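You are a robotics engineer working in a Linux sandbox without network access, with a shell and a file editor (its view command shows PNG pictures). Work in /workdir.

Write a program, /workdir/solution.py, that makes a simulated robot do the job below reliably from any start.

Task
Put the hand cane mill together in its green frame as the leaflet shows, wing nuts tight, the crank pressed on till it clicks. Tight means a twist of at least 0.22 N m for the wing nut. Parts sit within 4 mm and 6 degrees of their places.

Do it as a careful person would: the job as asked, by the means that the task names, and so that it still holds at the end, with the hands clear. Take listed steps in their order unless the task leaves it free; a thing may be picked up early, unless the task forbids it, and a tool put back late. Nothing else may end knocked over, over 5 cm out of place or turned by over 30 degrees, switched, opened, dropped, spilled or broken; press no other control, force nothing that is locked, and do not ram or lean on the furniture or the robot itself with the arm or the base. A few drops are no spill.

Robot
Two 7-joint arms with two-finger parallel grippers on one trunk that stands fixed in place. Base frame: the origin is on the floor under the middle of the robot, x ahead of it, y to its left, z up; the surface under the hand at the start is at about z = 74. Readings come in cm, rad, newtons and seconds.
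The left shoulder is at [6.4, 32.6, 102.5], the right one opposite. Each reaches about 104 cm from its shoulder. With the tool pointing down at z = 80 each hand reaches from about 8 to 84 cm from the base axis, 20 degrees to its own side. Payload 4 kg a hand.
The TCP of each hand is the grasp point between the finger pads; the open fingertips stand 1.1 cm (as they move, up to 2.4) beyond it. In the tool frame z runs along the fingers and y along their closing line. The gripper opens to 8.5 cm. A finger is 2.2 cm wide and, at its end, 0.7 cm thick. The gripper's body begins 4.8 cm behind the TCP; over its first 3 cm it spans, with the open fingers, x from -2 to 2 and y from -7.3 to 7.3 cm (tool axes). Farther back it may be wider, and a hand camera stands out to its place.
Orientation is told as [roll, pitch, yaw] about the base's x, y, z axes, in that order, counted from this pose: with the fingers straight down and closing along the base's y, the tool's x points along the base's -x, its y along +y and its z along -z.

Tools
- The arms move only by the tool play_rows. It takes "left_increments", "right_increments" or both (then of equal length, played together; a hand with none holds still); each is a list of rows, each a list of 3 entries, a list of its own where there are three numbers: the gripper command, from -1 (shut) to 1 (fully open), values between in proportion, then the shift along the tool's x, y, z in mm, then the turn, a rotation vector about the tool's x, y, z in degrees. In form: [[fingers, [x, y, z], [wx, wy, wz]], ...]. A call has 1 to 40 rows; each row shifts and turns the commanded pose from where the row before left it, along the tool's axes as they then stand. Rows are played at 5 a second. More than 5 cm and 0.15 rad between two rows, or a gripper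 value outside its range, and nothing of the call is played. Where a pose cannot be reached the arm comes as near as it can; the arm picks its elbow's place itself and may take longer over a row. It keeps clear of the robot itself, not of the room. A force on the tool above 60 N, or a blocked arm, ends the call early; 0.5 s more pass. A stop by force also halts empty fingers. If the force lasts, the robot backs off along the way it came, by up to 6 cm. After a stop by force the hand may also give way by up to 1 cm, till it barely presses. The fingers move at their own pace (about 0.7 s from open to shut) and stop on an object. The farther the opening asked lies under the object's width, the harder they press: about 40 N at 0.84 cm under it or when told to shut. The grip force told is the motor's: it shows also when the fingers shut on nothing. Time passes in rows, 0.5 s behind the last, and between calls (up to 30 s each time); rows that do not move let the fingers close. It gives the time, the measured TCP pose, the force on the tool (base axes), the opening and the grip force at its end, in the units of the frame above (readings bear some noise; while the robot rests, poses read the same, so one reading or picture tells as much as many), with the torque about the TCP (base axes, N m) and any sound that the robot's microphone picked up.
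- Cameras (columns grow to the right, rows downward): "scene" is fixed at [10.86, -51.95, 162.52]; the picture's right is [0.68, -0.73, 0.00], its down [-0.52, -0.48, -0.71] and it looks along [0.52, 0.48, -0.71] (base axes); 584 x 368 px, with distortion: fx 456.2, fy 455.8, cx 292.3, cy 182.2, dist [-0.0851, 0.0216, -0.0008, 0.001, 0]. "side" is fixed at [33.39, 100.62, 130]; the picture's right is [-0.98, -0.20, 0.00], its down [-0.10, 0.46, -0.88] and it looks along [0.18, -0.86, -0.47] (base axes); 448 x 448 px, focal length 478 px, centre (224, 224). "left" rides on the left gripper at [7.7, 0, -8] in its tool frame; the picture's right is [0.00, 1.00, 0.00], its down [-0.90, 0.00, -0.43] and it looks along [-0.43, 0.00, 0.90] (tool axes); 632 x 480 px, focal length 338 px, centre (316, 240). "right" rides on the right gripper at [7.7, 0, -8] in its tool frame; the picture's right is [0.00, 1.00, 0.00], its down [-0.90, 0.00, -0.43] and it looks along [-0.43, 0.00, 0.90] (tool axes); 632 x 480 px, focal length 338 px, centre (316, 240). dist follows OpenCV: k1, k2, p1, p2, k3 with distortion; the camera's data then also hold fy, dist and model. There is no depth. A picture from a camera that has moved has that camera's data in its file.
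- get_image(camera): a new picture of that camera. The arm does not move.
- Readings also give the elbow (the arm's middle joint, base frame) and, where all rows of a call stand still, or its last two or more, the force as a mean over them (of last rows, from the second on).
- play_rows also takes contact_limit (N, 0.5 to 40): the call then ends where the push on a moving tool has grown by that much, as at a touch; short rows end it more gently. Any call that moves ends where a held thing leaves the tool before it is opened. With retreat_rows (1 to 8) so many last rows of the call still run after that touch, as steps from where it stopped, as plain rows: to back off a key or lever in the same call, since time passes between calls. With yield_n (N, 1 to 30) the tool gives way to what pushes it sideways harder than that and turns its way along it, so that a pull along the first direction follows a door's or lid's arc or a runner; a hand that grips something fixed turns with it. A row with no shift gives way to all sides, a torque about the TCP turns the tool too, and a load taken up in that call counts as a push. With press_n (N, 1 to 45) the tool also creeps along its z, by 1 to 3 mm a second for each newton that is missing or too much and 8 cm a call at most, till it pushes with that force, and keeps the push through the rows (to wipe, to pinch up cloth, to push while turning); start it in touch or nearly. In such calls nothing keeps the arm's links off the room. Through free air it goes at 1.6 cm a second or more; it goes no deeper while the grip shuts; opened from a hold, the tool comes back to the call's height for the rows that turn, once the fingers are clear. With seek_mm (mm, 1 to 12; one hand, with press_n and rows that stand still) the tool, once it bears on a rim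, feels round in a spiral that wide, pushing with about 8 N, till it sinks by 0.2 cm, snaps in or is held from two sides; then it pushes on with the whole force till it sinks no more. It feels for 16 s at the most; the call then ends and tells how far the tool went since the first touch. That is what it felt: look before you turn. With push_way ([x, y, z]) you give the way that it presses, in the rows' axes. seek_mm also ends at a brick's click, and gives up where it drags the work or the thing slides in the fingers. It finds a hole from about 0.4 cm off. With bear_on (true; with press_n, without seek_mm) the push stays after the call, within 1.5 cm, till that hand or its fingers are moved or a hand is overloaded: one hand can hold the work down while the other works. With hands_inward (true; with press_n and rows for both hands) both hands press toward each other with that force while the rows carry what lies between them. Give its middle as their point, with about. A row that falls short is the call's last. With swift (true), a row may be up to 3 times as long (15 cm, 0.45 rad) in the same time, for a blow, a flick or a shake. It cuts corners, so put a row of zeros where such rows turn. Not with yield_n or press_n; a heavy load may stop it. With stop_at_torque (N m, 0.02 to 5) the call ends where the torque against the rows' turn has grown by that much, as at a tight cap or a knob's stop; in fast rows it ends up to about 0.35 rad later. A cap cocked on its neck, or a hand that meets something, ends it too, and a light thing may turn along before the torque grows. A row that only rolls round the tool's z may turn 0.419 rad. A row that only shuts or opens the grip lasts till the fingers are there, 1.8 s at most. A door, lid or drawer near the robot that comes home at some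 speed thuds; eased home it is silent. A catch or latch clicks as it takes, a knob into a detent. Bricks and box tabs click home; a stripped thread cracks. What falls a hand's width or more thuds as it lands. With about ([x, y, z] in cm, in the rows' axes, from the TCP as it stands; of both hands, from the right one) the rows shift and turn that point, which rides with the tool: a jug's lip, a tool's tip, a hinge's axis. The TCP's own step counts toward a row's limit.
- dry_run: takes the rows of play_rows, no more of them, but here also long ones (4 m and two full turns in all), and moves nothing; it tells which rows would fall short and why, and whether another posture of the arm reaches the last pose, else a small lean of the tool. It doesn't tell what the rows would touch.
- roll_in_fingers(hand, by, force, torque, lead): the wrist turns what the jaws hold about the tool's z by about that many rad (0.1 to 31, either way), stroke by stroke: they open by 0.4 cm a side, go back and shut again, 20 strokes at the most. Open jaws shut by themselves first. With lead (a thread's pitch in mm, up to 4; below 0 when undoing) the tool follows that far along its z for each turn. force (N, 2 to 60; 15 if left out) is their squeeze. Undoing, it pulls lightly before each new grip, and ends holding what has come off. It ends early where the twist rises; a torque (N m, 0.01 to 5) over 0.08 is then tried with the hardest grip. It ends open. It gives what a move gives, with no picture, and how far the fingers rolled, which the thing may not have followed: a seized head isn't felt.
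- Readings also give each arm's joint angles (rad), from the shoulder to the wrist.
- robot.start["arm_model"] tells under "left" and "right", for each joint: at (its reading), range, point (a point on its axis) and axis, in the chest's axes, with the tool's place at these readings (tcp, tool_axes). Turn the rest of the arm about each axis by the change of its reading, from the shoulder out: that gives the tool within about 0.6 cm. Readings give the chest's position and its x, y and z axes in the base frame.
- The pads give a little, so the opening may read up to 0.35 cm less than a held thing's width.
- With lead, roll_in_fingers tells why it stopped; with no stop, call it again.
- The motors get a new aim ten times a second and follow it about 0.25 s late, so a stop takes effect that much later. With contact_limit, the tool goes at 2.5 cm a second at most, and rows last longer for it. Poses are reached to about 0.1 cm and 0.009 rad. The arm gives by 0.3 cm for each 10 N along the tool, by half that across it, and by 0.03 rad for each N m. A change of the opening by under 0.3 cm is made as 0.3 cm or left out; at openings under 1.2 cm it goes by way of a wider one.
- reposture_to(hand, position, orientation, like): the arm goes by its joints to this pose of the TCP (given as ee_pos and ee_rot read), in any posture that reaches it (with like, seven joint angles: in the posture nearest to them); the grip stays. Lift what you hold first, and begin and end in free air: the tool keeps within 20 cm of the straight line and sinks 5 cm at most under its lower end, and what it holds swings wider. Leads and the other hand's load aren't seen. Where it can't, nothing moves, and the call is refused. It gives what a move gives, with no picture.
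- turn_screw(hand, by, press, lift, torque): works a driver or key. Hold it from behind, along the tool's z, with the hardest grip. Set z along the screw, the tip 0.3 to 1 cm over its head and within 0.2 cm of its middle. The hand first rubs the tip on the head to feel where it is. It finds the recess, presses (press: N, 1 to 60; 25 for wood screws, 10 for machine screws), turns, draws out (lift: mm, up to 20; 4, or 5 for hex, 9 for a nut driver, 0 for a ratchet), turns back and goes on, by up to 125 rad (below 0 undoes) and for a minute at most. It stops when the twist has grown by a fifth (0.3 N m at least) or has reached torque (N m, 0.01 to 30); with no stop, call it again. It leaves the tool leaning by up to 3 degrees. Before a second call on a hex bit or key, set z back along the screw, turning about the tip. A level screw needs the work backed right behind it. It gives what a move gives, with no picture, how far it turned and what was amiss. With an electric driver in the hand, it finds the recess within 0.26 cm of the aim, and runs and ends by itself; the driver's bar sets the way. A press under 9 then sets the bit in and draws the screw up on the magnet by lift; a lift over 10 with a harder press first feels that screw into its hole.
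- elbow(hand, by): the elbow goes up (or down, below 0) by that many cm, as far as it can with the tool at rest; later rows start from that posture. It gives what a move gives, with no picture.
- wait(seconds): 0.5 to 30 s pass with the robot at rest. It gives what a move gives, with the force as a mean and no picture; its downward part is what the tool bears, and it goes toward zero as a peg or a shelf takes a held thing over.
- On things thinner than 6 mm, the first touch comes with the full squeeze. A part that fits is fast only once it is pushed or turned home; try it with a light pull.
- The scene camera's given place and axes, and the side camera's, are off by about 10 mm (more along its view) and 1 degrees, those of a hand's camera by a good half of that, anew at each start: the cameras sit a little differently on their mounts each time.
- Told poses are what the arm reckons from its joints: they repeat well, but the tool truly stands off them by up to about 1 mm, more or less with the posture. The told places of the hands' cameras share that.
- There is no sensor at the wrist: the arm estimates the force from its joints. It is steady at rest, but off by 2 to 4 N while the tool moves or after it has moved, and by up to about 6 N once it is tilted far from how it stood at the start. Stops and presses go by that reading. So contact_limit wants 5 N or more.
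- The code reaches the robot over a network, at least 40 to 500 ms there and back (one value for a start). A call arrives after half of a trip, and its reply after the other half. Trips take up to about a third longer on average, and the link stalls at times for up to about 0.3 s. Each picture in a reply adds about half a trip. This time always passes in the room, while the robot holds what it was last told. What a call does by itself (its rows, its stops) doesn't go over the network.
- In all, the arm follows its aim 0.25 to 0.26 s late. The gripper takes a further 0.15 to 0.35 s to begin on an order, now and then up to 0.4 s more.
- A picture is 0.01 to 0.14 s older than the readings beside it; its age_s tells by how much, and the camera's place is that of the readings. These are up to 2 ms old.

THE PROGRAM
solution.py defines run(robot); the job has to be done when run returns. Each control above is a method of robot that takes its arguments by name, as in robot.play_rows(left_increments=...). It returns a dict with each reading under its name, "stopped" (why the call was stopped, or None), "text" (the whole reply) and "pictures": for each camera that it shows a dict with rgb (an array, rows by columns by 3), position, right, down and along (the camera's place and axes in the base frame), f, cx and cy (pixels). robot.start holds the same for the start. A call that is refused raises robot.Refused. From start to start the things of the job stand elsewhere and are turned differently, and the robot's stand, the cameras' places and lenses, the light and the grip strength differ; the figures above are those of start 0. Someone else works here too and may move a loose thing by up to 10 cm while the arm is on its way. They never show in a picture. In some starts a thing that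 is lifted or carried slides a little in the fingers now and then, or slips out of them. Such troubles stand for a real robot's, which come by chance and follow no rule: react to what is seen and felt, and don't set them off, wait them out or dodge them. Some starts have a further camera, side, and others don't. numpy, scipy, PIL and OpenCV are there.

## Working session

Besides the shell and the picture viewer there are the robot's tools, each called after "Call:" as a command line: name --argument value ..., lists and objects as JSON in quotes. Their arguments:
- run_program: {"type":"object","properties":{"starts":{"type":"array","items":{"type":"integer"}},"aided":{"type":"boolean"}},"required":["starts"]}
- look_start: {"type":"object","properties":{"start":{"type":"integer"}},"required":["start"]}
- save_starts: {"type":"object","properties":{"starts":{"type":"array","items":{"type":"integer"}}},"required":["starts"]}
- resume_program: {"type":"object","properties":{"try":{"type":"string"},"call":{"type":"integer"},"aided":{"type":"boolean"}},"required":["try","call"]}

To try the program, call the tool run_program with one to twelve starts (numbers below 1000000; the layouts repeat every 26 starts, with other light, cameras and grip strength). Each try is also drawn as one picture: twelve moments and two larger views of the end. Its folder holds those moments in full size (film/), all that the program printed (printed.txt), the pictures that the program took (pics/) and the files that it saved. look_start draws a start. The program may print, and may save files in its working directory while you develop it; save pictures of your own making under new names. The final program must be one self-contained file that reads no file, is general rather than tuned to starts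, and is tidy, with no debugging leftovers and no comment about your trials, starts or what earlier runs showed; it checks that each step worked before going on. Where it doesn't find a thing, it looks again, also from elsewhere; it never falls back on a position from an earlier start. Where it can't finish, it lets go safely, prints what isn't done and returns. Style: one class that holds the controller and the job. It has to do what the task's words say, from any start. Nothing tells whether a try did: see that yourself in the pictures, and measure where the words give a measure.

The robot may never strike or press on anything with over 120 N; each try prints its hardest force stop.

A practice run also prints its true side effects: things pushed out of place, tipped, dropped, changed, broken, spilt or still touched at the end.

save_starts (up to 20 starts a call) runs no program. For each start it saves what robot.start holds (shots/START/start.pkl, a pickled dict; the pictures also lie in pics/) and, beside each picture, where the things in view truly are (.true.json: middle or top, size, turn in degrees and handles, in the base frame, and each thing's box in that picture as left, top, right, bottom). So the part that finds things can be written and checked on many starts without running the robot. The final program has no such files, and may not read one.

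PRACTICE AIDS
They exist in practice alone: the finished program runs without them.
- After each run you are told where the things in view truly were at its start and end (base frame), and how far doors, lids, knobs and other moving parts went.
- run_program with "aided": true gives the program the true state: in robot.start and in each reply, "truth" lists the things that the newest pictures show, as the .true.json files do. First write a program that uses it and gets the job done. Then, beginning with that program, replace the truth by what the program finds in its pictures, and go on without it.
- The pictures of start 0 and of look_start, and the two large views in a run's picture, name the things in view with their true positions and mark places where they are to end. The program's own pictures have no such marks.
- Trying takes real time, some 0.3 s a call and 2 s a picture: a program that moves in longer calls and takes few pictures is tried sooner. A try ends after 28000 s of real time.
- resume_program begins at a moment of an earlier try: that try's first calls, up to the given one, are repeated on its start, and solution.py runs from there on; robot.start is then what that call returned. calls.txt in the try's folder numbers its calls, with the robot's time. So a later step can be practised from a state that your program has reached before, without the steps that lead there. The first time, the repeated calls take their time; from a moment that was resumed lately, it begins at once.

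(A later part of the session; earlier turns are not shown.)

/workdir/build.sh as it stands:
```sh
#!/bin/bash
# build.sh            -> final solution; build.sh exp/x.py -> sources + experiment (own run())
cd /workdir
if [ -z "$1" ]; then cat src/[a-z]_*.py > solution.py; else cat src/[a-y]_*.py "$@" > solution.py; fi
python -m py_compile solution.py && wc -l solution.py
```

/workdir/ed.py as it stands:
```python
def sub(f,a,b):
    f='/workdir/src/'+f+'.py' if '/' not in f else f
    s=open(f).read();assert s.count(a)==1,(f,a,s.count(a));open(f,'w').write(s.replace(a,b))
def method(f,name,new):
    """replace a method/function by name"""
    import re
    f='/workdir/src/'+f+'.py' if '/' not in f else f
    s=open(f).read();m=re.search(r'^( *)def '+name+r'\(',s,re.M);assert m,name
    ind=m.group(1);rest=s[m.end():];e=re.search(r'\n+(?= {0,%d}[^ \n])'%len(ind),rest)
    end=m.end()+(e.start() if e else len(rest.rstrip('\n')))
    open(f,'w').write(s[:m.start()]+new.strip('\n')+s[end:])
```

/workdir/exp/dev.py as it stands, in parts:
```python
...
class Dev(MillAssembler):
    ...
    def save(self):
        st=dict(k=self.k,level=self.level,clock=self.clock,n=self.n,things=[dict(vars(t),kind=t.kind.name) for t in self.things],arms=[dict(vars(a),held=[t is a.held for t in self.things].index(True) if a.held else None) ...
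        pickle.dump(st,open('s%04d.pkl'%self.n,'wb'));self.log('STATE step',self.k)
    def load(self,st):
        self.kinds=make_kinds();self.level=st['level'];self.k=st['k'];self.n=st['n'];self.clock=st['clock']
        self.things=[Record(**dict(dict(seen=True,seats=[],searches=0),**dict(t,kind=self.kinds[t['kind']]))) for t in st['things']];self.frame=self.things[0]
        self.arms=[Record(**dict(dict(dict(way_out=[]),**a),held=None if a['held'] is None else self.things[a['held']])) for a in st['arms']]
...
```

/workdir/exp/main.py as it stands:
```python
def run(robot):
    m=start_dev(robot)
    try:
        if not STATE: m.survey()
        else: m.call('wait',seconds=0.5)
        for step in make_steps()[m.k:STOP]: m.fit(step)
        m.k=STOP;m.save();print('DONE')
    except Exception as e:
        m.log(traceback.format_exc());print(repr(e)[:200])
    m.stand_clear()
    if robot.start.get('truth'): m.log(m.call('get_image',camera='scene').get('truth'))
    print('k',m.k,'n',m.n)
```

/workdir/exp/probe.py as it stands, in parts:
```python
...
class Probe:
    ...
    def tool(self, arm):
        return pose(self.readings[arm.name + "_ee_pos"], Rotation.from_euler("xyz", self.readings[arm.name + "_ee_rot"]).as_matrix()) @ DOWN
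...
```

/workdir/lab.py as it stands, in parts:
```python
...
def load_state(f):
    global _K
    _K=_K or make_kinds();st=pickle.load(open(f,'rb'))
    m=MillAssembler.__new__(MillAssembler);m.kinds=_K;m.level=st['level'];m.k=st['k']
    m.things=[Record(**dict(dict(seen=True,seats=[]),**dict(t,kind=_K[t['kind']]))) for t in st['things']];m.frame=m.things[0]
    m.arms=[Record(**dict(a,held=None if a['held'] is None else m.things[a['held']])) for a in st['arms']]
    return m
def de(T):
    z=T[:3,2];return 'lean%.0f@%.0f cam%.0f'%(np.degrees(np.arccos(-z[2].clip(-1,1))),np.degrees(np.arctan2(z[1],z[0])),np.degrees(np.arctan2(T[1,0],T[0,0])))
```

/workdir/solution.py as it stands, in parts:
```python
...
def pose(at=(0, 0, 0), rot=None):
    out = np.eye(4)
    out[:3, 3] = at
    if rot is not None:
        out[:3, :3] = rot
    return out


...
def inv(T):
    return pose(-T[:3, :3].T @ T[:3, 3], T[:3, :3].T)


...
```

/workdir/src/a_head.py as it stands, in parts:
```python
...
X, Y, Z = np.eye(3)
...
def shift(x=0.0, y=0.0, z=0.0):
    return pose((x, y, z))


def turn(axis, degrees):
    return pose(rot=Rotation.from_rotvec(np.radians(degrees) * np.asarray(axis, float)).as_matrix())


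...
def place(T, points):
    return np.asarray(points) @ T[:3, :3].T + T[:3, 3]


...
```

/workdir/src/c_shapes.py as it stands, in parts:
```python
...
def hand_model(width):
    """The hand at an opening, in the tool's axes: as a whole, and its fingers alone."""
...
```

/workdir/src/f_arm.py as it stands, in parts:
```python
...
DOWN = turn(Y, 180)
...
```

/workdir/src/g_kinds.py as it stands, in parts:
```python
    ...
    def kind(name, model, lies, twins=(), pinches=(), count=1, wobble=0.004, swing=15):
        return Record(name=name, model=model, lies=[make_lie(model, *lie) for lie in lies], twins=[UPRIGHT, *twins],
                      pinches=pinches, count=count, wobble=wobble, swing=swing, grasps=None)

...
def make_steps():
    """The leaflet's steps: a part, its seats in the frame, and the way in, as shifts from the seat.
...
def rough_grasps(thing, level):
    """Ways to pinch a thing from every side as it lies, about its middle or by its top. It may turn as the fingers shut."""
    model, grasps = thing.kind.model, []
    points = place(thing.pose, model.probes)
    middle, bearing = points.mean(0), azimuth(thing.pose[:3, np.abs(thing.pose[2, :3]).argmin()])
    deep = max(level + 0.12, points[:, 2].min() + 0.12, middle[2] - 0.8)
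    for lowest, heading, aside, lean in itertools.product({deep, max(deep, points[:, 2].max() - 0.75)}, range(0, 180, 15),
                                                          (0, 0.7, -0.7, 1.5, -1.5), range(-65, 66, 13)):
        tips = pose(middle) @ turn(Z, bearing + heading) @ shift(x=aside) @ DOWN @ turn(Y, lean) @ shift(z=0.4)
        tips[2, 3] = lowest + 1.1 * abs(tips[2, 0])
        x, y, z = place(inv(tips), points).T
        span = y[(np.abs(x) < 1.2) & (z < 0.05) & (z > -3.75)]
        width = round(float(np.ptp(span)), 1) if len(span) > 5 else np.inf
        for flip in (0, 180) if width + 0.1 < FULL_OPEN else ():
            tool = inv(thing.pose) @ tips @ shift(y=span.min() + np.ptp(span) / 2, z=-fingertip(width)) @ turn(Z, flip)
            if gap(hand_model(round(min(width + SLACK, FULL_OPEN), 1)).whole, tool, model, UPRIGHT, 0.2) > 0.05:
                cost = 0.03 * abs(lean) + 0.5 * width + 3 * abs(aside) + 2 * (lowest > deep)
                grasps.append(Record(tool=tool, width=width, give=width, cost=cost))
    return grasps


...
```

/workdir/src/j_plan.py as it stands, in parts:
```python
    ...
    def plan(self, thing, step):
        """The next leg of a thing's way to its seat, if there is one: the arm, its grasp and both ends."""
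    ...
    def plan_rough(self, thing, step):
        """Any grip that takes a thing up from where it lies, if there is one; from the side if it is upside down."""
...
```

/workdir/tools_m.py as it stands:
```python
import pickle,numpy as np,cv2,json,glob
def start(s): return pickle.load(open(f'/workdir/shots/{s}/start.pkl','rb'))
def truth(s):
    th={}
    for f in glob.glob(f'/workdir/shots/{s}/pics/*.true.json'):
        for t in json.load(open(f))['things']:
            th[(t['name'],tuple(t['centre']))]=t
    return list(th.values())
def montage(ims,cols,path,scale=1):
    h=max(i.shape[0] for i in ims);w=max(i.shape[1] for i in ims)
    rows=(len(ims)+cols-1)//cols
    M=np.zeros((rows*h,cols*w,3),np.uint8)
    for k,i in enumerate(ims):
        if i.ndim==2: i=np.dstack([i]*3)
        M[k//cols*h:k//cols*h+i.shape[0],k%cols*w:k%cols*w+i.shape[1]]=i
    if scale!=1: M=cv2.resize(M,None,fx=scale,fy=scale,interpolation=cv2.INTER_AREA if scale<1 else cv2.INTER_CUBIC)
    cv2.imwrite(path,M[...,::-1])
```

View /workdir/tmp/a.png

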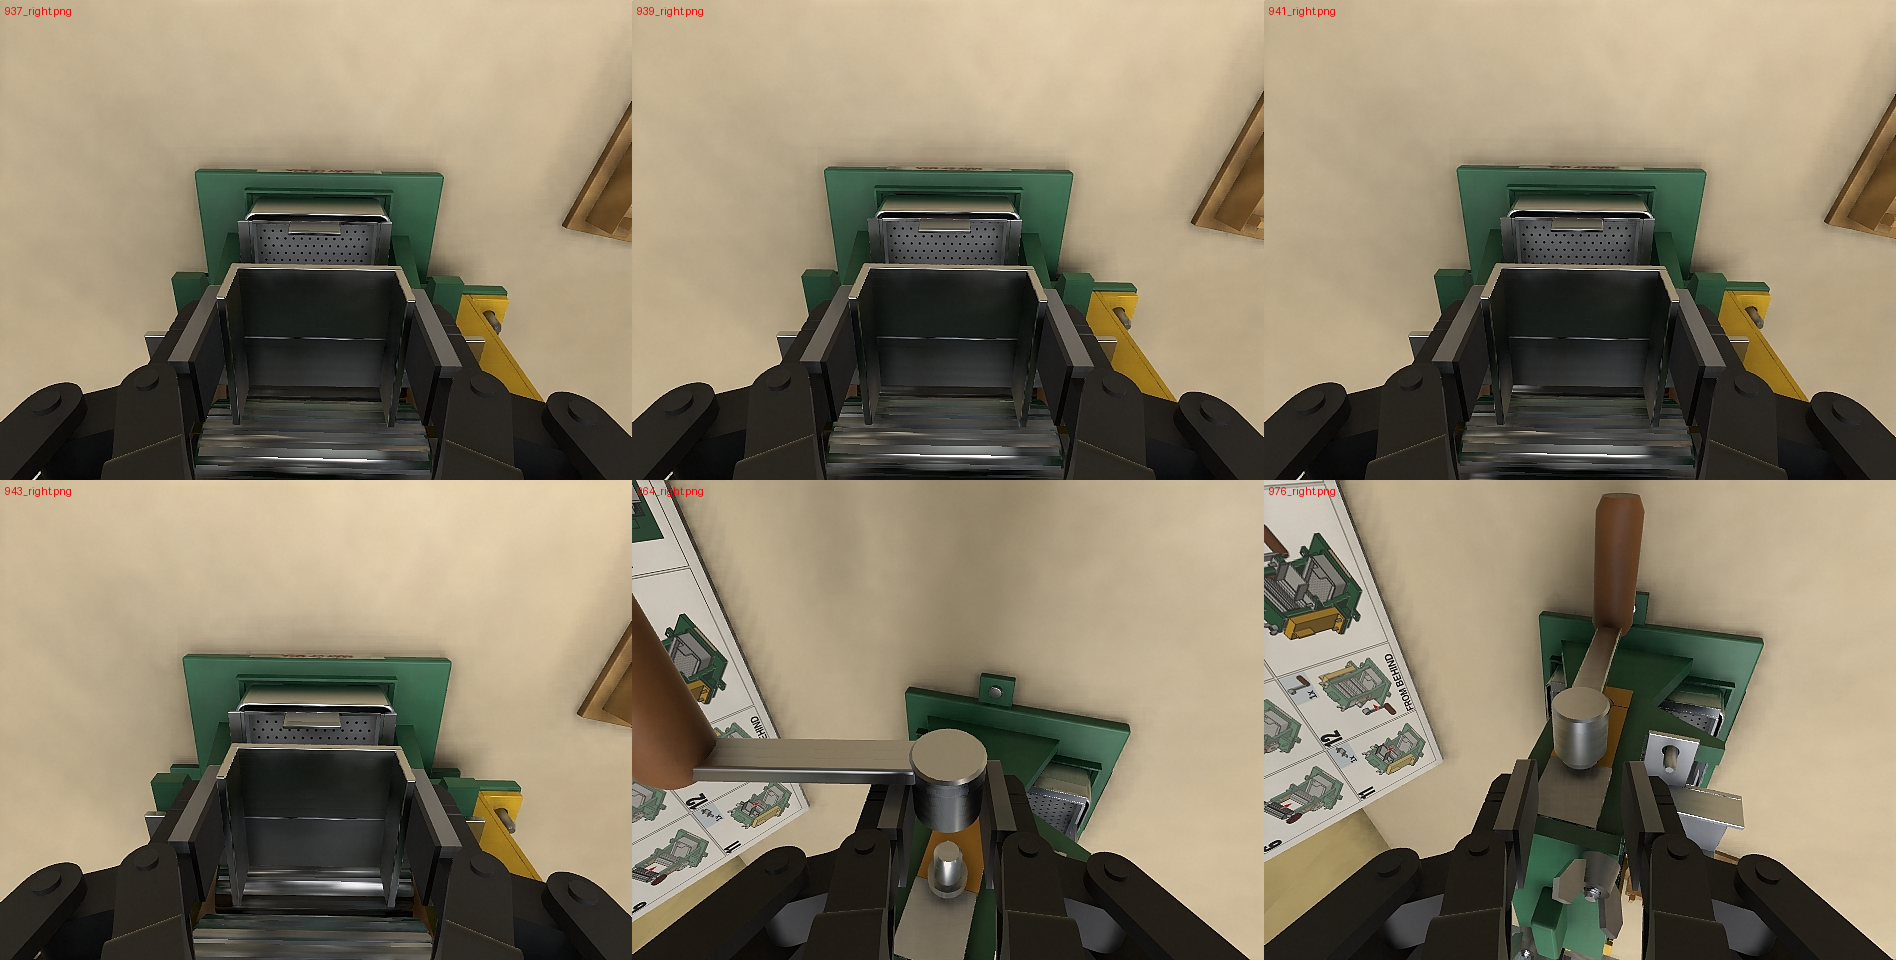

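View /workdir/tmp/b.png

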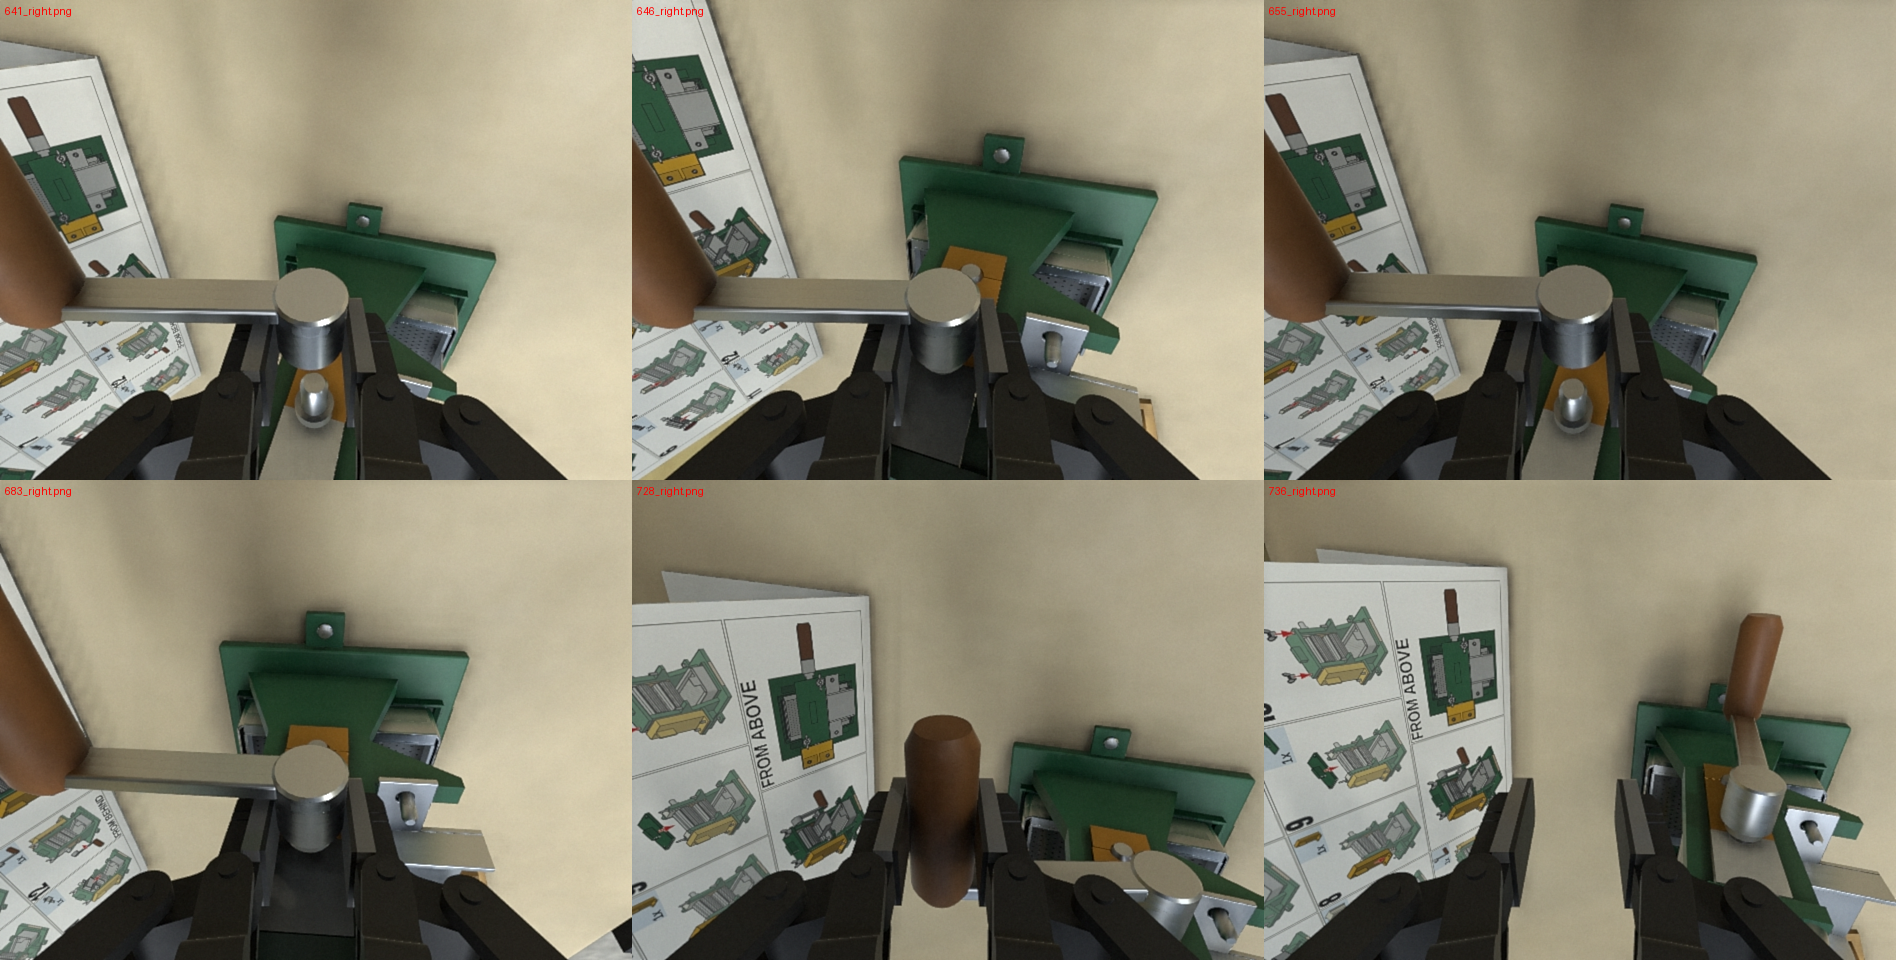

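```bash
cd /workdir && python - <<'E'
import glob,json,os,numpy as np
from scipy.spatial.transform import Rotation as R
import importlib.util
spec=importlib.util.spec_from_file_location('s','solution.py');s=importlib.util.module_from_spec(spec);spec.loader.exec_module(s)
for p in sorted(glob.glob('runs/046_start166/pics/*.json')):
    n=int(os.path.basename(p)[:3])
    if 330<n<640:
        j=json.load(open(p))
        if n<336: print(j)
        if 'position' not in j: continue
        C=s.pose(j['position'],np.transpose([j['right'],j['down'],j['along']]))
        T=C@s.inv(s.MOUNT)
        print(os.path.basename(p)[:-5],T[:3,3].round(1),'z',T[:3,2].round(2),'y',T[:3,1].round(2))
E
```

```text
{'position': [64.05, 2.33, 105.99], 'right': [-1.0, 0.0002, -0.0026], 'down': [-0.0009, 0.9046, 0.4262], 'along': [0.0025, 0.4262, -0.9046], 'f': 338.5, 'cx': 316.0, 'cy': 240.0, 'age_s': 0.043}
331_left [64.1 10.  98. ] z [ 0.   -0.01 -1.  ] y [-1.  0. -0.]
336_right [ 79.6 -31.1  86.3] z [ 0.23  0.01 -0.97] y [ 0.07 -1.    0.  ]
338_right [ 80.7 -30.8  81.4] z [ 0.23  0.01 -0.97] y [ 0.04 -1.    0.  ]
349_right [ 78.4 -30.4  93.2] z [ 0.42  0.01 -0.91] y [ 0.04 -1.    0.  ]
352_right [ 75.8 -35.   91.8] z [ 0.42  0.02 -0.91] y [-0.84 -0.37 -0.4 ]
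355_right [ 75.4 -26.   91.8] z [ 0.43  0.02 -0.9 ] y [ 0.86 -0.31  0.4 ]
358_right [ 79.8 -31.3  86.4] z [ 0.2   0.09 -0.97] y [ 0.4  -0.92 -0.  ]
360_right [ 80.8 -30.8  81.3] z [ 0.2   0.09 -0.98] y [ 0.4  -0.92 -0.  ]
371_right [ 78.6 -30.1  93.1] z [ 0.42  0.02 -0.91] y [ 0.04 -1.    0.  ]
374_right [ 75.9 -34.6  91.8] z [ 0.42  0.02 -0.91] y [-0.84 -0.38 -0.39]
377_right [ 75.7 -25.7  92. ] z [ 0.43  0.02 -0.9 ] y [ 0.86 -0.31  0.4 ]
380_right [ 79.5 -29.8  86.2] z [ 0.21 -0.04 -0.98] y [-0.21 -0.98 -0.  ]
383_right [ 80.7 -30.1  81.4] z [ 0.22 -0.05 -0.97] y [-0.2  -0.98  0.  ]
393_right [ 78.5 -29.9  93.2] z [ 0.43  0.02 -0.9 ] y [ 0.05 -1.   -0.  ]
396_right [ 75.9 -34.5  91.9] z [ 0.42  0.01 -0.91] y [-0.84 -0.38 -0.39]
399_right [ 75.6 -25.5  91.9] z [ 0.42  0.02 -0.91] y [ 0.86 -0.31  0.4 ]
402_right [ 78.  -32.8  85.6] z [ 0.37  0.24 -0.9 ] y [ 0.56 -0.83  0.  ]
405_right [ 79.9 -31.4  81.2] z [ 0.36  0.24 -0.9 ] y [ 0.56 -0.83 -0.  ]
415_right [ 78.6 -29.8  93.2] z [ 0.42  0.02 -0.91] y [ 0.04 -1.   -0.01]
418_right [ 76.  -34.4  91.8] z [ 0.42  0.02 -0.91] y [-0.83 -0.38 -0.4 ]
421_right [ 75.6 -25.5  91.8] z [ 0.42  0.02 -0.91] y [ 0.87 -0.3   0.39]
424_right [ 77.4 -30.9  85.7] z [ 0.43  0.07 -0.9 ] y [ 0.17 -0.98  0.  ]
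426_right [ 79.7 -30.5  81.2] z [ 0.43  0.08 -0.9 ] y [ 0.18 -0.98  0.  ]
437_right [ 78.7 -29.7  93.1] z [ 0.42  0.02 -0.91] y [ 0.05 -1.   -0.  ]
440_right [ 76.1 -34.4  91.9] z [ 0.42  0.02 -0.91] y [-0.84 -0.38 -0.39]
443_right [ 75.7 -25.4  91.9] z [ 0.42  0.02 -0.91] y [ 0.87 -0.3   0.4 ]
446_right [ 78.5 -26.9  85.5] z [ 0.33 -0.28 -0.9 ] y [-0.66 -0.75 -0.  ]
449_right [ 80.2 -28.5  81.2] z [ 0.33 -0.28 -0.9 ] y [-0.65 -0.76 -0.  ]
459_right [ 79.  -29.9  93. ] z [ 0.42  0.02 -0.91] y [ 0.04 -1.   -0.  ]
462_right [ 76.2 -34.5  91.8] z [ 0.42  0.01 -0.91] y [-0.84 -0.38 -0.39]
465_right [ 75.8 -25.5  91.8] z [ 0.42  0.02 -0.91] y [ 0.87 -0.3   0.4 ]
468_right [ 79.  -26.6  85.8] z [ 0.29 -0.32 -0.9 ] y [0.74 0.67 0.  ]
470_right [ 80.4 -28.1  81. ] z [ 0.29 -0.33 -0.9 ] y [0.75 0.66 0.  ]
481_right [ 78.9 -29.8  93.1] z [ 0.42  0.02 -0.91] y [ 0.04 -1.    0.  ]
484_right [ 76.3 -34.5  91.9] z [ 0.42  0.02 -0.91] y [-0.84 -0.38 -0.4 ]
487_right [ 75.8 -25.5  91.8] z [ 0.42  0.02 -0.91] y [ 0.87 -0.3   0.4 ]
490_right [ 78.2 -27.6  85.7] z [ 0.37 -0.24 -0.9 ] y [ 0.54  0.84 -0.01]
492_right [ 80.  -28.8  81.1] z [ 0.36 -0.24 -0.9 ] y [0.56 0.83 0.  ]
503_right [ 78.8 -29.8  93.2] z [ 0.43  0.02 -0.9 ] y [ 0.04 -1.    0.  ]
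506_right [ 76.1 -34.5  91.8] z [ 0.42  0.02 -0.91] y [-0.84 -0.38 -0.39]
509_right [ 75.8 -25.5  91.9] z [ 0.42  0.02 -0.91] y [ 0.87 -0.31  0.39]
513_right [ 78.5 -32.5  85.7] z [ 0.38  0.21 -0.9 ] y [-0.49  0.87 -0.01]
516_right [ 80.2 -31.4  81.2] z [ 0.39  0.21 -0.9 ] y [-0.48  0.88  0.  ]
526_right [ 79.1 -29.9  93.1] z [ 0.42  0.02 -0.91] y [ 0.04 -1.    0.  ]
529_right [ 76.3 -34.6  91.9] z [ 0.42  0.02 -0.91] y [-0.84 -0.38 -0.4 ]
532_right [ 76.1 -25.7  91.9] z [ 0.42  0.02 -0.91] y [ 0.86 -0.31  0.4 ]
535_right [ 80.3 -29.   86.3] z [ 0.2  -0.1  -0.97] y [-0.44 -0.9  -0.  ]
537_right [ 81.2 -29.7  81.4] z [ 0.2  -0.1  -0.97] y [-0.44 -0.9  -0.  ]
549_right [ 79.1 -29.9  93.1] z [ 0.43  0.02 -0.9 ] y [ 0.05 -1.    0.  ]
552_right [ 76.4 -34.5  91.8] z [ 0.42  0.01 -0.91] y [-0.84 -0.38 -0.39]
555_right [ 76.1 -25.7  91.8] z [ 0.42  0.02 -0.91] y [ 0.86 -0.31  0.4 ]
558_right [ 78.2 -31.6  84.9] z [ 0.41  0.17 -0.9 ] y [ 0.37 -0.93 -0.  ]
560_right [ 80.4 -30.8  80.4] z [ 0.41  0.17 -0.9 ] y [ 0.38 -0.92  0.  ]
576_right [ 49.5 -27.2  93.5] z [ 0.42  0.05 -0.9 ] y [ 0.13 -0.99  0.  ]
579_right [ 47.3 -32.1  92.3] z [ 0.42  0.05 -0.91] y [-0.8  -0.45 -0.4 ]
582_right [ 46.1 -23.2  92.3] z [ 0.42  0.06 -0.91] y [ 0.89 -0.23  0.39]
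585_right [ 51.7 -26.3  85.5] z [ 0.02 -0.01 -1.  ] y [0.77 0.64 0.01]
587_right [ 51.6 -26.4  80.6] z [ 0.   -0.02 -1.  ] y [ 0.75  0.66 -0.01]
595_right [ 51.7 -26.5  78.2] z [ 0.02 -0.02 -1.  ] y [0.76 0.65 0.  ]
598_right [ 52.2 -27.6  78.3] z [ 0.61  0.68 -0.41] y [ 0.77 -0.63  0.11]
607_right [ 53.  -26.9  86.8] z [-0.  0. -1.] y [-0.5  -0.87 -0.  ]
609_right [ 52.8 -27.7  81.8] z [ 0. -0. -1.] y [-0.35 -0.94  0.  ]
614_right [ 52.8 -27.6  79.8] z [ 0. -0. -1.] y [-0.35 -0.94  0.  ]
617_right [ 47.  -15.   79.9] z [ 0.  0. -1.] y [-0.87 -0.5  -0.  ]
630_left [ 46.8 -15.   86.8] z [ 0.01  0.   -1.  ] y [-0.87 -0.5  -0.01]
632_left [ 46.9 -15.1  81.8] z [-0.01 -0.   -1.  ] y [-0.87 -0.5   0.01]
637_left [ 46.9 -15.2  79.9] z [-0. -0. -1.] y [-0.87 -0.5   0.  ]
```

```bash
cd /workdir && cat > tmp/sheet.py <<'E'
from PIL import Image, ImageDraw
def sheet(d,names,out,cols=3,crop=None,z=1):
    ims=[Image.open(f'{d}/{n}.png').convert('RGB') for n in names]
    if crop: ims=[im.crop(crop) for im in ims]
    ims=[im.resize((int(im.size[0]*z),int(im.size[1]*z)),Image.LANCZOS) for im in ims]
    w,h=ims[0].size; rows=(len(ims)+cols-1)//cols
    S=Image.new('RGB',(w*cols,h*rows))
    for k,(im,n) in enumerate(zip(ims,names)):
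        ImageDraw.Draw(im).text((5,5),n,fill=(255,0,0)); S.paste(im,(w*(k%cols),h*(k//cols)))
    S.save(out)
E
python -c "
exec(open('tmp/sheet.py').read())
sheet('runs/046_start166/pics',[f'{n}_right' for n in (338,360,383,405,426,449,470,492,516,537,560,587)],'tmp/a.png',4,(216,140,416,340),2)"; grep -n "def \|DROP" dev.sh exp/*dev* 2>/dev/null | head -20; cat dev.sh
```

```text
dev.sh:7:open('tmp/state.py','w').write('DROP=%s\nSTOP=%s\nSTATE=%s\n'%(__import__('os').environ.get('DROP',0),sys.argv[1],st))
exp/dev.py:7:    def log(self,*a):
exp/dev.py:9:    def call(self,name,**k):
exp/dev.py:22:    def insert(self,arm,stop):
exp/dev.py:26:    def wriggle(self,arm):
exp/dev.py:30:    def follow_route(self,arm,target):
exp/dev.py:31:        if DROP and arm.held:
exp/dev.py:32:            if self.drops is None: self.rng=np.random.default_rng(int(abs(self.frame.pose[0,3])*1e5));self.drops={k for k in range(14) if self.rng.random()<DROP};self.log('DROPS',self.drops)
exp/dev.py:34:            late=DROP>=.15
exp/dev.py:36:                self.drops.remove(self.k);n=max(1,len(path)-int(self.rng.integers(1,8))) if late else min(len(path),int(self.rng.integers(3,12)));self.play(arm,path[:n]);self.log('DROPPED',arm.held.kind.name,arm.held.pose[:3,3])
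exp/dev.py:40:    def look(self,arm):
exp/dev.py:42:    def draw(self,v,thing,T):
exp/dev.py:48:    def dump(self,v,what,thing,T):
exp/dev.py:50:    def check_place(self,thing,v):
exp/dev.py:53:    def best_match(self,thing,views,*a,**k):
exp/dev.py:60:    def tumbled_match(self,thing,views,*a):
exp/dev.py:64:    def true(self,thing):
exp/dev.py:67:    def find_again(self,thing):
exp/dev.py:71:    def plan_rough(self,thing,step):
exp/dev.py:73:    def set_aside(self,arm):
#!/bin/bash
# dev.sh STOP [state.pkl] [main file]
cd /workdir
python - "$@" <<'P'
import sys,zlib,base64
st=repr(base64.b64encode(zlib.compress(open(sys.argv[2],'rb').read())).decode()) if len(sys.argv)>2 and sys.argv[2]!='-' else 'None'
open('tmp/state.py','w').write('DROP=%s\nSTOP=%s\nSTATE=%s\n'%(__import__('os').environ.get('DROP',0),sys.argv[1],st))
P
./build.sh exp/dev.py tmp/state.py ${3:-exp/main.py}
```

View /workdir/tmp/a.png

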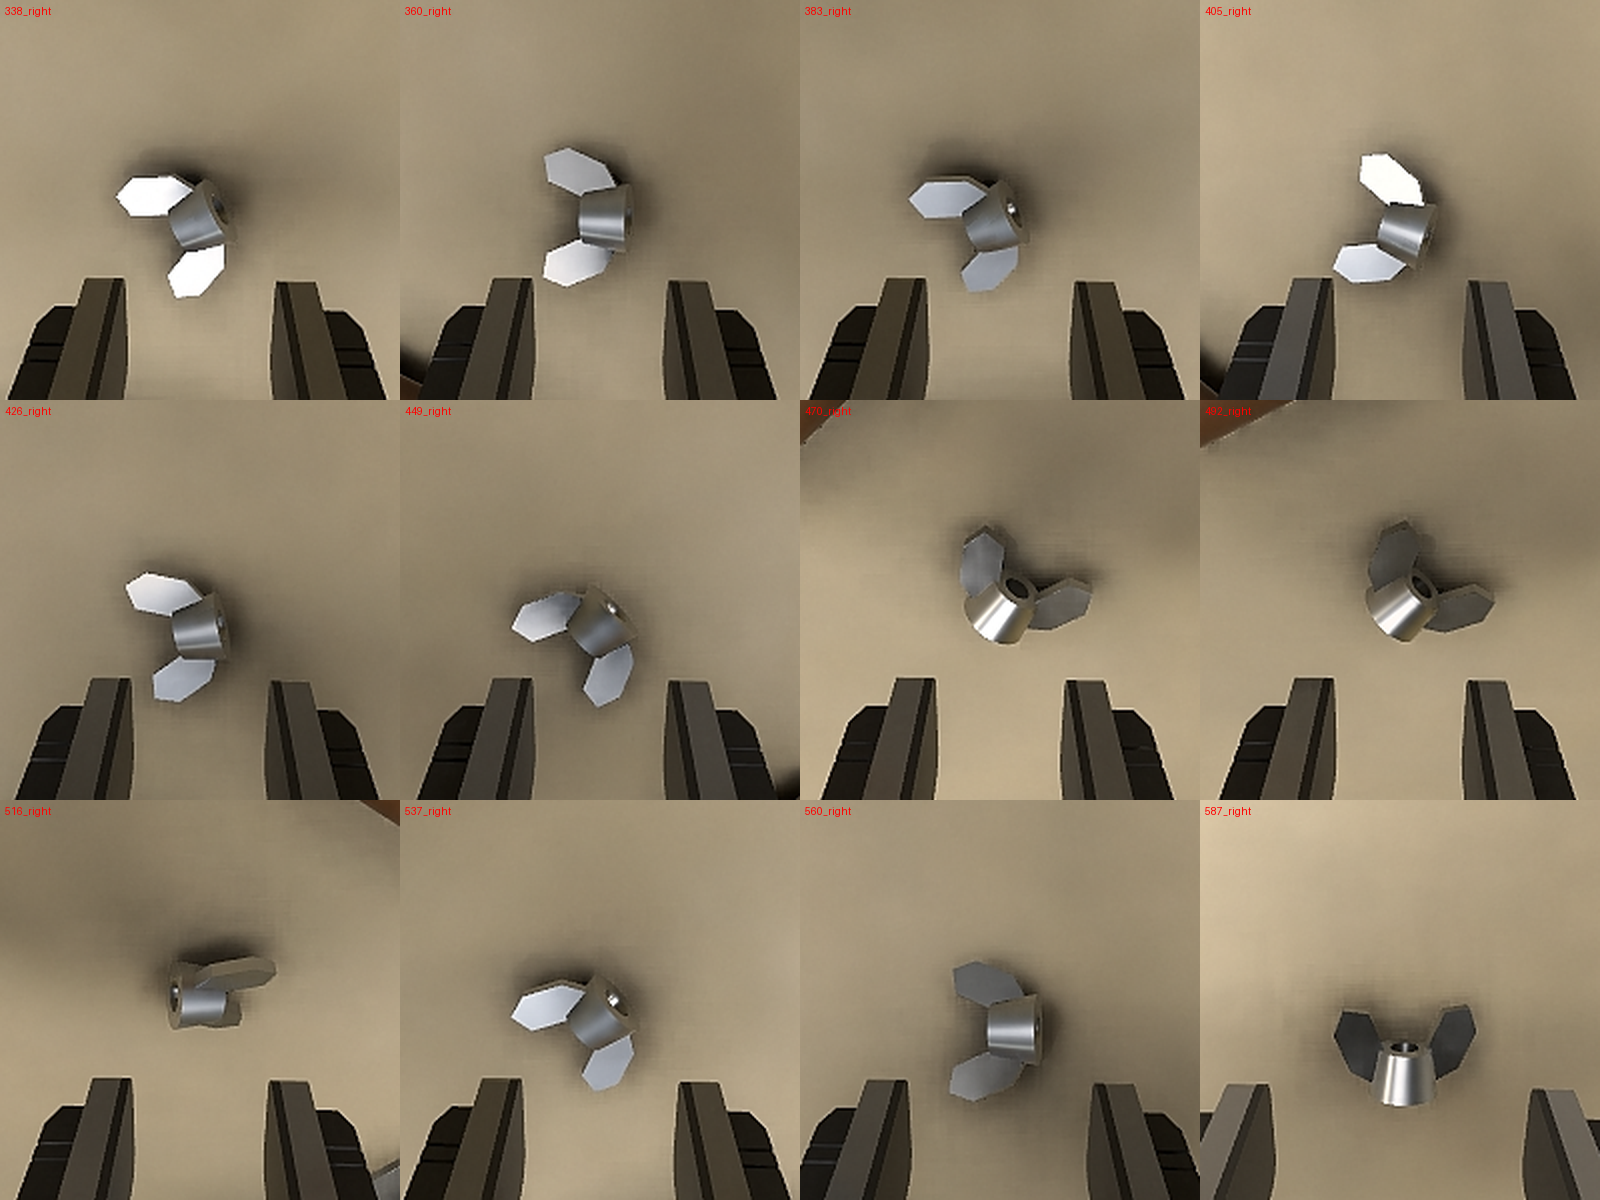

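```bash
cd /workdir && cat tmp/flip.py; cat lab.py | head -60; cat exp/main.py; diff <(sed -n '/^def rough_grasps/,/^def cheapest/p' old/final_042.py) /dev/null | head -40
```

```text
from lab import *
m=load_state('runs/043_start162/s0689.pkl');m.setbacks=[]
steps=make_steps()
for name,extra in (('feed chute',[]),('top bridge',[turn(Y,38)]),('pulp strainer',[]),('juice pan',[])):
    k=[s.name for s in steps].index(name);step=steps[k]
    th=[t for t in m.things if t.kind.name==name][0];keep=m.things;old=th.pose
    m.things=[t for t in keep if t is th or not t.fitted or t.kind.name=='frame' or [s.name for s in steps].index(t.kind.name)<k]
    for tilt in [UPRIGHT]+extra:
      for xy,yaw in (((50,-15),0),((50,-15),70),((75,-45),40)):
        th.pose=shift(*xy,m.level)@turn(Z,yaw)@make_lie(th.kind.model,tilt@turn(X,180)).pose;th.source=None
        t=time.time();leg=m.plan(th,step);s='plan %s'%(leg and (de(th.pose@leg.grasp.tool),leg.stop.pose[2,:3]),)
        if not leg:
            leg=m.plan_rough(th,step)
            if leg:
                arm=leg.arm;arm.held=th;arm.grip=Record(tool=leg.grasp.tool,width=leg.grasp.width);out=[]
                m.travel=lambda a,T:None;m.feel=lambda a,T,**k:out.append(T);m.let_go=lambda *a:None
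                m.set_aside(arm);arm.held=None
                s+=' rough w%.1f %s -> %s up %s'%(leg.grasp.width,de(th.pose@leg.grasp.tool),de(out[0]),(out[0]@inv(arm.grip.tool))[2,:3])
        print(name,xy,yaw,s,'%.0fs'%(time.time()-t))
    th.pose=old;m.things=keep
m=load_state('runs/043_start139/s0160.pkl');m.setbacks=[]
th=min((t for t in m.things if t.kind.name=='tall block'),key=lambda t:abs(t.pose[1,3]));t=time.time();leg=m.plan_rough(th,steps[3])
print(leg and (leg.arm.name,leg.grasp.width,leg.grasp.cost,de(th.pose@leg.grasp.tool)),time.time()-t)
import resource;print(resource.getrusage(0).ru_maxrss/1e3)
import pickle,sys,glob,time
exec(compile(''.join(open(f).read() for f in sorted(glob.glob('/workdir/src/[a-y]_*.py'))),'src','exec'))
from tools_m import montage
np.set_printoptions(precision=3,suppress=True,linewidth=170)
def overlay(view,model,T,blockers=(),k=1,im=None,col=None):
    s=sight_of(view,model,T,blockers,3)
    if im is None: im=cv2.resize(view.rgb,None,fx=k,fy=k,interpolation=cv2.INTER_CUBIC)
    m=misses(s,place(T,s.points),0.9)[1]
    for p,w in zip(s.start,m): cv2.circle(im,tuple(np.round((p+.5)*k-.5).astype(int)),1 if k>1 else 0,col or ((0,255,255) if w>.4 else (255,0,0)),-1)
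    return im
def campose(p): return pose(p['position'],Rotation.from_matrix(np.array([p['right'],p['down'],p['along']]).T).as_matrix())
_K=None
def load_dump(f):
    global _K
    _K=_K or make_kinds();d=pickle.load(open(f,'rb'))
    m=MillAssembler.__new__(MillAssembler);m.kinds=_K;m.level=74.
    m.things=[Record(kind=_K[n],pose=T) for n,T in d['things']];m.frame=m.things[0]
    w=d.get('width',min(d['widths']))
    v=make_view(d['rgb'],d['f'],d['c'],tool=d['tool'],camera=d['camera'],fingers=hand_model(round(max(w,0),1)).fingers)
    return m,v,m.things[d['thing']],d
def load_state(f):
    global _K
    _K=_K or make_kinds();st=pickle.load(open(f,'rb'))
    m=MillAssembler.__new__(MillAssembler);m.kinds=_K;m.level=st['level'];m.k=st['k']
    m.things=[Record(**dict(dict(seen=True,seats=[]),**dict(t,kind=_K[t['kind']]))) for t in st['things']];m.frame=m.things[0]
    m.arms=[Record(**dict(a,held=None if a['held'] is None else m.things[a['held']])) for a in st['arms']]
    return m
def de(T):
    z=T[:3,2];return 'lean%.0f@%.0f cam%.0f'%(np.degrees(np.arccos(-z[2].clip(-1,1))),np.degrees(np.arctan2(z[1],z[0])),np.degrees(np.arctan2(T[1,0],T[0,0])))
def run(robot):
    m=start_dev(robot)
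    try:
        if not STATE: m.survey()
        else: m.call('wait',seconds=0.5)
        for step in make_steps()[m.k:STOP]: m.fit(step)
        m.k=STOP;m.save();print('DONE')
    except Exception as e:
        m.log(traceback.format_exc());print(repr(e)[:200])
    m.stand_clear()
    if robot.start.get('truth'): m.log(m.call('get_image',camera='scene').get('truth'))
    print('k',m.k,'n',m.n)
1,23d0
< def rough_grasps(thing, level):
<     """Ways to pinch a thing across its middle from every side, as it lies. It may turn as the fingers shut."""
<     model, grasps = thing.kind.model, []
<     points = place(thing.pose, model.probes)
<     middle = points.mean(0)
<     lowest = max(level + 0.12, points[:, 2].min() + 0.12, middle[2] - 0.8)
<     for heading, aside in itertools.product(range(0, 180, 15), (0, 0.7, -0.7)):
<         axes = pose(middle) @ turn(Z, heading) @ shift(x=aside)
<         x, y, _ = place(inv(axes), points).T
<         span = y[np.abs(x) < 1.5]
<         width = round(float(np.ptp(span)), 1)
<         for lean, flip in itertools.product(range(-60, 61, 10), (0, 180)) if width + SLACK < FULL_OPEN else ():
<             aim = axes @ shift(y=span.min() + width / 2) @ DOWN @ turn(Y, lean) @ turn(Z, flip)
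<             tool = aim @ shift(z=0.4 - fingertip(width))
<             tool = inv(thing.pose) @ moved(tool, (lowest - place(tool, hand_model(width).fingers.corners)[:, 2].min()) * Z)
<             if gap(hand_model(round(width + SLACK, 1)).whole, tool, model, UPRIGHT, 0.2) > 0.1:
<                 from_below = 12 * max(tool[2, 2] - 0.3, 0)
<                 cost = 0.03 * abs(lean) + 0.5 * width + 3 * abs(aside) + from_below
<                 grasps.append(Record(tool=tool, width=width, give=width, cost=cost))
<     return grasps
< 
< 
< def cheapest_chain(costs, ends):
```

```bash
cd /workdir && cat > tmp/nutr.py <<'E'
from lab import *
m=load_state('runs/043_start162/s0689.pkl');m.setbacks=[]
steps=make_steps();step=steps[10]
th=[t for t in m.things if t.kind.name=='wing nut'][0];th.fitted=False;th.source=None
for xy,yaw in (((81.8,-30.4),-147),((81.8,-30.4),30),((84,-22),0),((84,-22),180),((76.6,-8),0),((75,-44),-30)):
    th.pose=shift(*xy,m.level)@turn(Z,yaw)@th.kind.lies[0].pose
    t=time.time();leg=m.plan(th,step);s='plan %s'%(leg and de(th.pose@leg.grasp.tool),)
    if not leg:
        leg=m.plan_rough(th,step);T=th.pose@leg.grasp.tool
        s+=' rough w%.1f cost %.1f %s low %.2f y %s'%(leg.grasp.width,leg.grasp.cost,de(T),place(T,hand_model(leg.grasp.width).fingers.corners)[:,2].min()-m.level,leg.grasp.tool[:3,1])
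    print(xy,yaw,s,'%.0fs'%(time.time()-t))
print(place(th.pose,th.kind.model.corners)[:,2].max()-m.level)
G=rough_grasps(th,m.level)
import collections
print(collections.Counter(round(place(th.pose@g.tool,hand_model(g.width).fingers.corners)[:,2].min()-m.level,2) for g in G))
E
OMP_NUM_THREADS=1 python -c "exec(open('tmp/nutr.py').read())"
```

```text
(81.8, -30.4) -147 plan None rough w1.4 cost 3.1 lean13@16 cam16 low 0.92 y [ 0.254 -0.235 -0.938] 3s
(81.8, -30.4) 30 plan None rough w1.4 cost 3.1 lean13@13 cam13 low 0.92 y [-0.254  0.235  0.938] 1s
(84, -22) 0 plan None rough w1.3 cost 3.4 lean26@43 cam43 low 0.92 y [0.695 0.007 0.719] 1s
(84, -22) 180 plan None rough w1.2 cost 3.4 lean26@13 cam13 low 0.92 y [-0.254 -0.14  -0.957] 1s
(76.6, -8) 0 plan None rough w1.1 cost 2.9 lean13@-2 cam-2 low 0.92 y [0.    0.194 0.981] 2s
(75, -44) -30 plan lean6@60 cam-120 1s
1.669786308719381
Counter({np.float64(0.12): 1040, np.float64(0.92): 646})
```

```bash
cd /workdir && python - <<'E'
from ed import *
sub('g_kinds',"3 * abs(aside) + 2 * (lowest > deep)","3 * abs(aside) + 10 * (lowest > deep)")
E
OMP_NUM_THREADS=1 python -c "exec(open('tmp/nutr.py').read())"
cat > exp/press167.py <<'E'
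def run(robot):
    def show(tag,r):
        print(tag,r['stopped'],r.get('heard'),'pos',r['right_ee_pos'],'rot',r['right_ee_rot'],'F',r['right_wrist_force'],'M',r['right_wrist_torque'],'w',r['right_gripper_width'],r['right_grip_force'],'q',r['right_joint angles'])
        return r
    r=show('0',robot.wait(seconds=0.5))
    for f in (28,35,42,45,2):
        R=Rotation.from_euler('xyz',r['right_ee_rot']).as_matrix()@DOWN[:3,:3]
        r=show(f,robot.play_rows(right_increments=[[-1,[0,0,0],[0,0,0]]]*10,press_n=f,push_way=(Y@R).tolist()))
        print('   ',r['text'][:300].replace('\n',' | '))
        robot.get_image(camera='right')
    robot.get_image(camera='scene')
E
./build.sh exp/press167.py
```

```text
(81.8, -30.4) -147 plan None rough w1.6 cost 1.6 lean26@16 cam16 low 0.12 y [ 0.254 -0.235 -0.938] 3s
(81.8, -30.4) 30 plan None rough w2.0 cost 1.4 lean13@28 cam28 low 0.12 y [0.    0.194 0.981] 1s
(84, -22) 0 plan None rough w2.0 cost 1.8 lean26@-2 cam-2 low 0.12 y [0.    0.194 0.981] 1s
(84, -22) 180 plan None rough w1.6 cost 1.6 lean26@-17 cam-17 low 0.12 y [ 0.254 -0.235 -0.938] 1s
(76.6, -8) 0 plan None rough w2.0 cost 1.4 lean13@-2 cam-2 low 0.12 y [0.    0.194 0.981] 2s
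(75, -44) -30 plan lean6@60 cam-120 1s
1.669786308719381
Counter({np.float64(0.12): 1040, np.float64(0.92): 646})
1855 solution.py
```

Call:
resume_program --try "046_start167" --call 596

```text
start 167: the program ran to its end; ended at 1008 s after 12 calls; force stops 0; side effects: cm crank is still touched; picture: runs/047_start167/film.png
truly, at the start (base frame, cm): juice pan middle [65.5, 29.3, 75.6], turned -2.0 degrees; pulp strainer middle [93.2, 39.0, 75.4], turned 96.0 degrees; short roller middle [53.8, 30.7, 77.6], turned -155.0 degrees; long roller middle [46.9, 26.0, 77.6], turned -155.0 degrees; tall bearing block middle [54.1, -5.7, 76.3], turned 154.0 degrees; short bearing block middle [47.3, -35.1, 75.6], turned -49.0 degrees; tall bearing block middle [37.0, -7.2, 76.3], turned -48.0 degrees; short bearing block middle [49.1, -25.4, 75.6], turned -24.0 degrees; gear guard middle [83.6, -23.7, 79.5], turned -64.0 degrees; top bridge middle [73.1, -10.6, 75.3], turned -131.0 degrees; feed chute middle [72.1, -50.6, 75.0], turned -54.0 degrees; wing nut middle [50.4, 1.8, 74.6], turned 63.0 degrees; wing nut middle [56.6, -45.4, 74.6], turned -178.0 degrees; mill crank middle [70.0, -26.7, 75.2], turned -6.0 degrees
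truly, at the end (base frame, cm): juice pan middle [62.8, 5.0, 76.6], turned -90.0 degrees; pulp strainer middle [62.8, 5.0, 78.6], turned 90.0 degrees; short roller middle [64.0, 5.8, 82.5], turned -180.0 degrees; long roller middle [64.0, 4.6, 87.1], turned -180.0 degrees; tall bearing block middle [64.0, 10.7, 84.8], turned 90.0 degrees; short bearing block middle [64.0, -0.5, 88.8], turned -90.0 degrees; tall bearing block middle [64.0, -0.5, 84.8], turned 90.0 degrees; short bearing block middle [64.0, 10.7, 88.8], turned 90.0 degrees; gear guard middle [64.0, 14.0, 84.7], turned -90.0 degrees; top bridge middle [64.0, 5.0, 91.8], turned -90.0 degrees; feed chute middle [58.3, 5.0, 85.0], turned -90.0 degrees; wing nut middle [65.9, 10.6, 92.3], turned 132.0 degrees; wing nut middle [62.1, -0.6, 92.3], turned 137.0 degrees; mill crank middle [68.2, -7.3, 88.1], turned 0.0 degrees; leaflet middle [93.1, 7.0, 87.3], turned -94.0 degrees; roller rest middle [50.4, 28.3, 75.9], turned -65.0 degrees
05, 1.422, -0.23, 0.667, -1.784]
28 None None pos [63.77, -3.25, 88.44] rot [-0.27, -0.236, 1.625] F [-5.2, -27.7, 2.7] M [0.51, 0.11, 0.63] w 2.4 35.4 q [0.44, 0.726, 0.035, 1.396, -0.218, 0.693, -1.82]
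    clock: 997.5 | left_ee_pos: [55.95, 51.94, 102.14] | left_ee_rot: [-0.003, 0.258, -2.798] | left_wrist_force: [1.3, -3.2, 1.0] | left_mean force: [1.3, -3.13, 0.89] | left_wrist_torque: [0.36, 0.27, 0.2] | left_gripper_width: 4.4 | left_grip_force: 0.0 | left_joint angles: [-0.66, 0.417, -0.436, 1.487, 0.227, 1.021
35 None None pos [63.78, -3.21, 88.44] rot [-0.265, -0.227, 1.621] F [-8.8, -34.7, 4.6] M [0.36, 0.19, 0.68] w 2.4 35.5 q [0.449, 0.73, 0.044, 1.386, -0.211, 0.707, -1.833]
    clock: 1000.1 | left_ee_pos: [55.95, 51.93, 102.17] | left_ee_rot: [-0.005, 0.26, -2.798] | left_wrist_force: [1.4, -3.2, 1.0] | left_mean force: [1.36, -3.25, 0.93] | left_wrist_torque: [0.37, 0.27, 0.2] | left_gripper_width: 4.4 | left_grip_force: 0.1 | left_joint angles: [-0.66, 0.417, -0.436, 1.487, 0.227, 1.02
42 None None pos [63.79, -3.19, 88.45] rot [-0.262, -0.22, 1.618] F [-11.3, -42.6, 6.4] M [0.31, 0.28, 0.73] w 2.4 36.1 q [0.459, 0.733, 0.054, 1.375, -0.206, 0.719, -1.843]
    clock: 1002.8 | left_ee_pos: [55.94, 51.92, 102.18] | left_ee_rot: [-0.005, 0.26, -2.798] | left_wrist_force: [1.4, -3.3, 1.0] | left_mean force: [1.4, -3.26, 0.94] | left_wrist_torque: [0.37, 0.29, 0.21] | left_gripper_width: 4.4 | left_grip_force: 0.0 | left_joint angles: [-0.66, 0.417, -0.436, 1.487, 0.227, 1.02
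45 None None pos [63.8, -3.17, 88.46] rot [-0.258, -0.215, 1.616] F [-12.6, -45.6, 7.3] M [0.2, 0.3, 0.76] w 2.4 35.4 q [0.464, 0.735, 0.059, 1.368, -0.202, 0.728, -1.85]
    clock: 1005.5 | left_ee_pos: [55.94, 51.91, 102.19] | left_ee_rot: [-0.005, 0.26, -2.798] | left_wrist_force: [1.5, -3.2, 0.9] | left_mean force: [1.37, -3.28, 0.95] | left_wrist_torque: [0.36, 0.28, 0.21] | left_gripper_width: 4.4 | left_grip_force: 0.2 | left_joint angles: [-0.66, 0.417, -0.436, 1.487, 0.227, 1.0
2 None None pos [63.73, -3.54, 88.44] rot [-0.279, -0.258, 1.639] F [-0.1, -2.9, -0.1] M [0.63, 0.2, 0.26] w 2.36 35.5 q [0.407, 0.717, 0.009, 1.426, -0.243, 0.663, -1.775]
    clock: 1008.2 | left_ee_pos: [55.98, 51.98, 102.11] | left_ee_rot: [-0.003, 0.258, -2.798] | left_wrist_force: [1.5, -3.3, 0.9] | left_mean force: [1.41, -3.24, 0.94] | left_wrist_torque: [0.37, 0.26, 0.21] | left_gripper_width: 4.4 | left_grip_force: 0.1 | left_joint angles: [-0.658, 0.417, -0.436, 1.487, 0.227, 1
```

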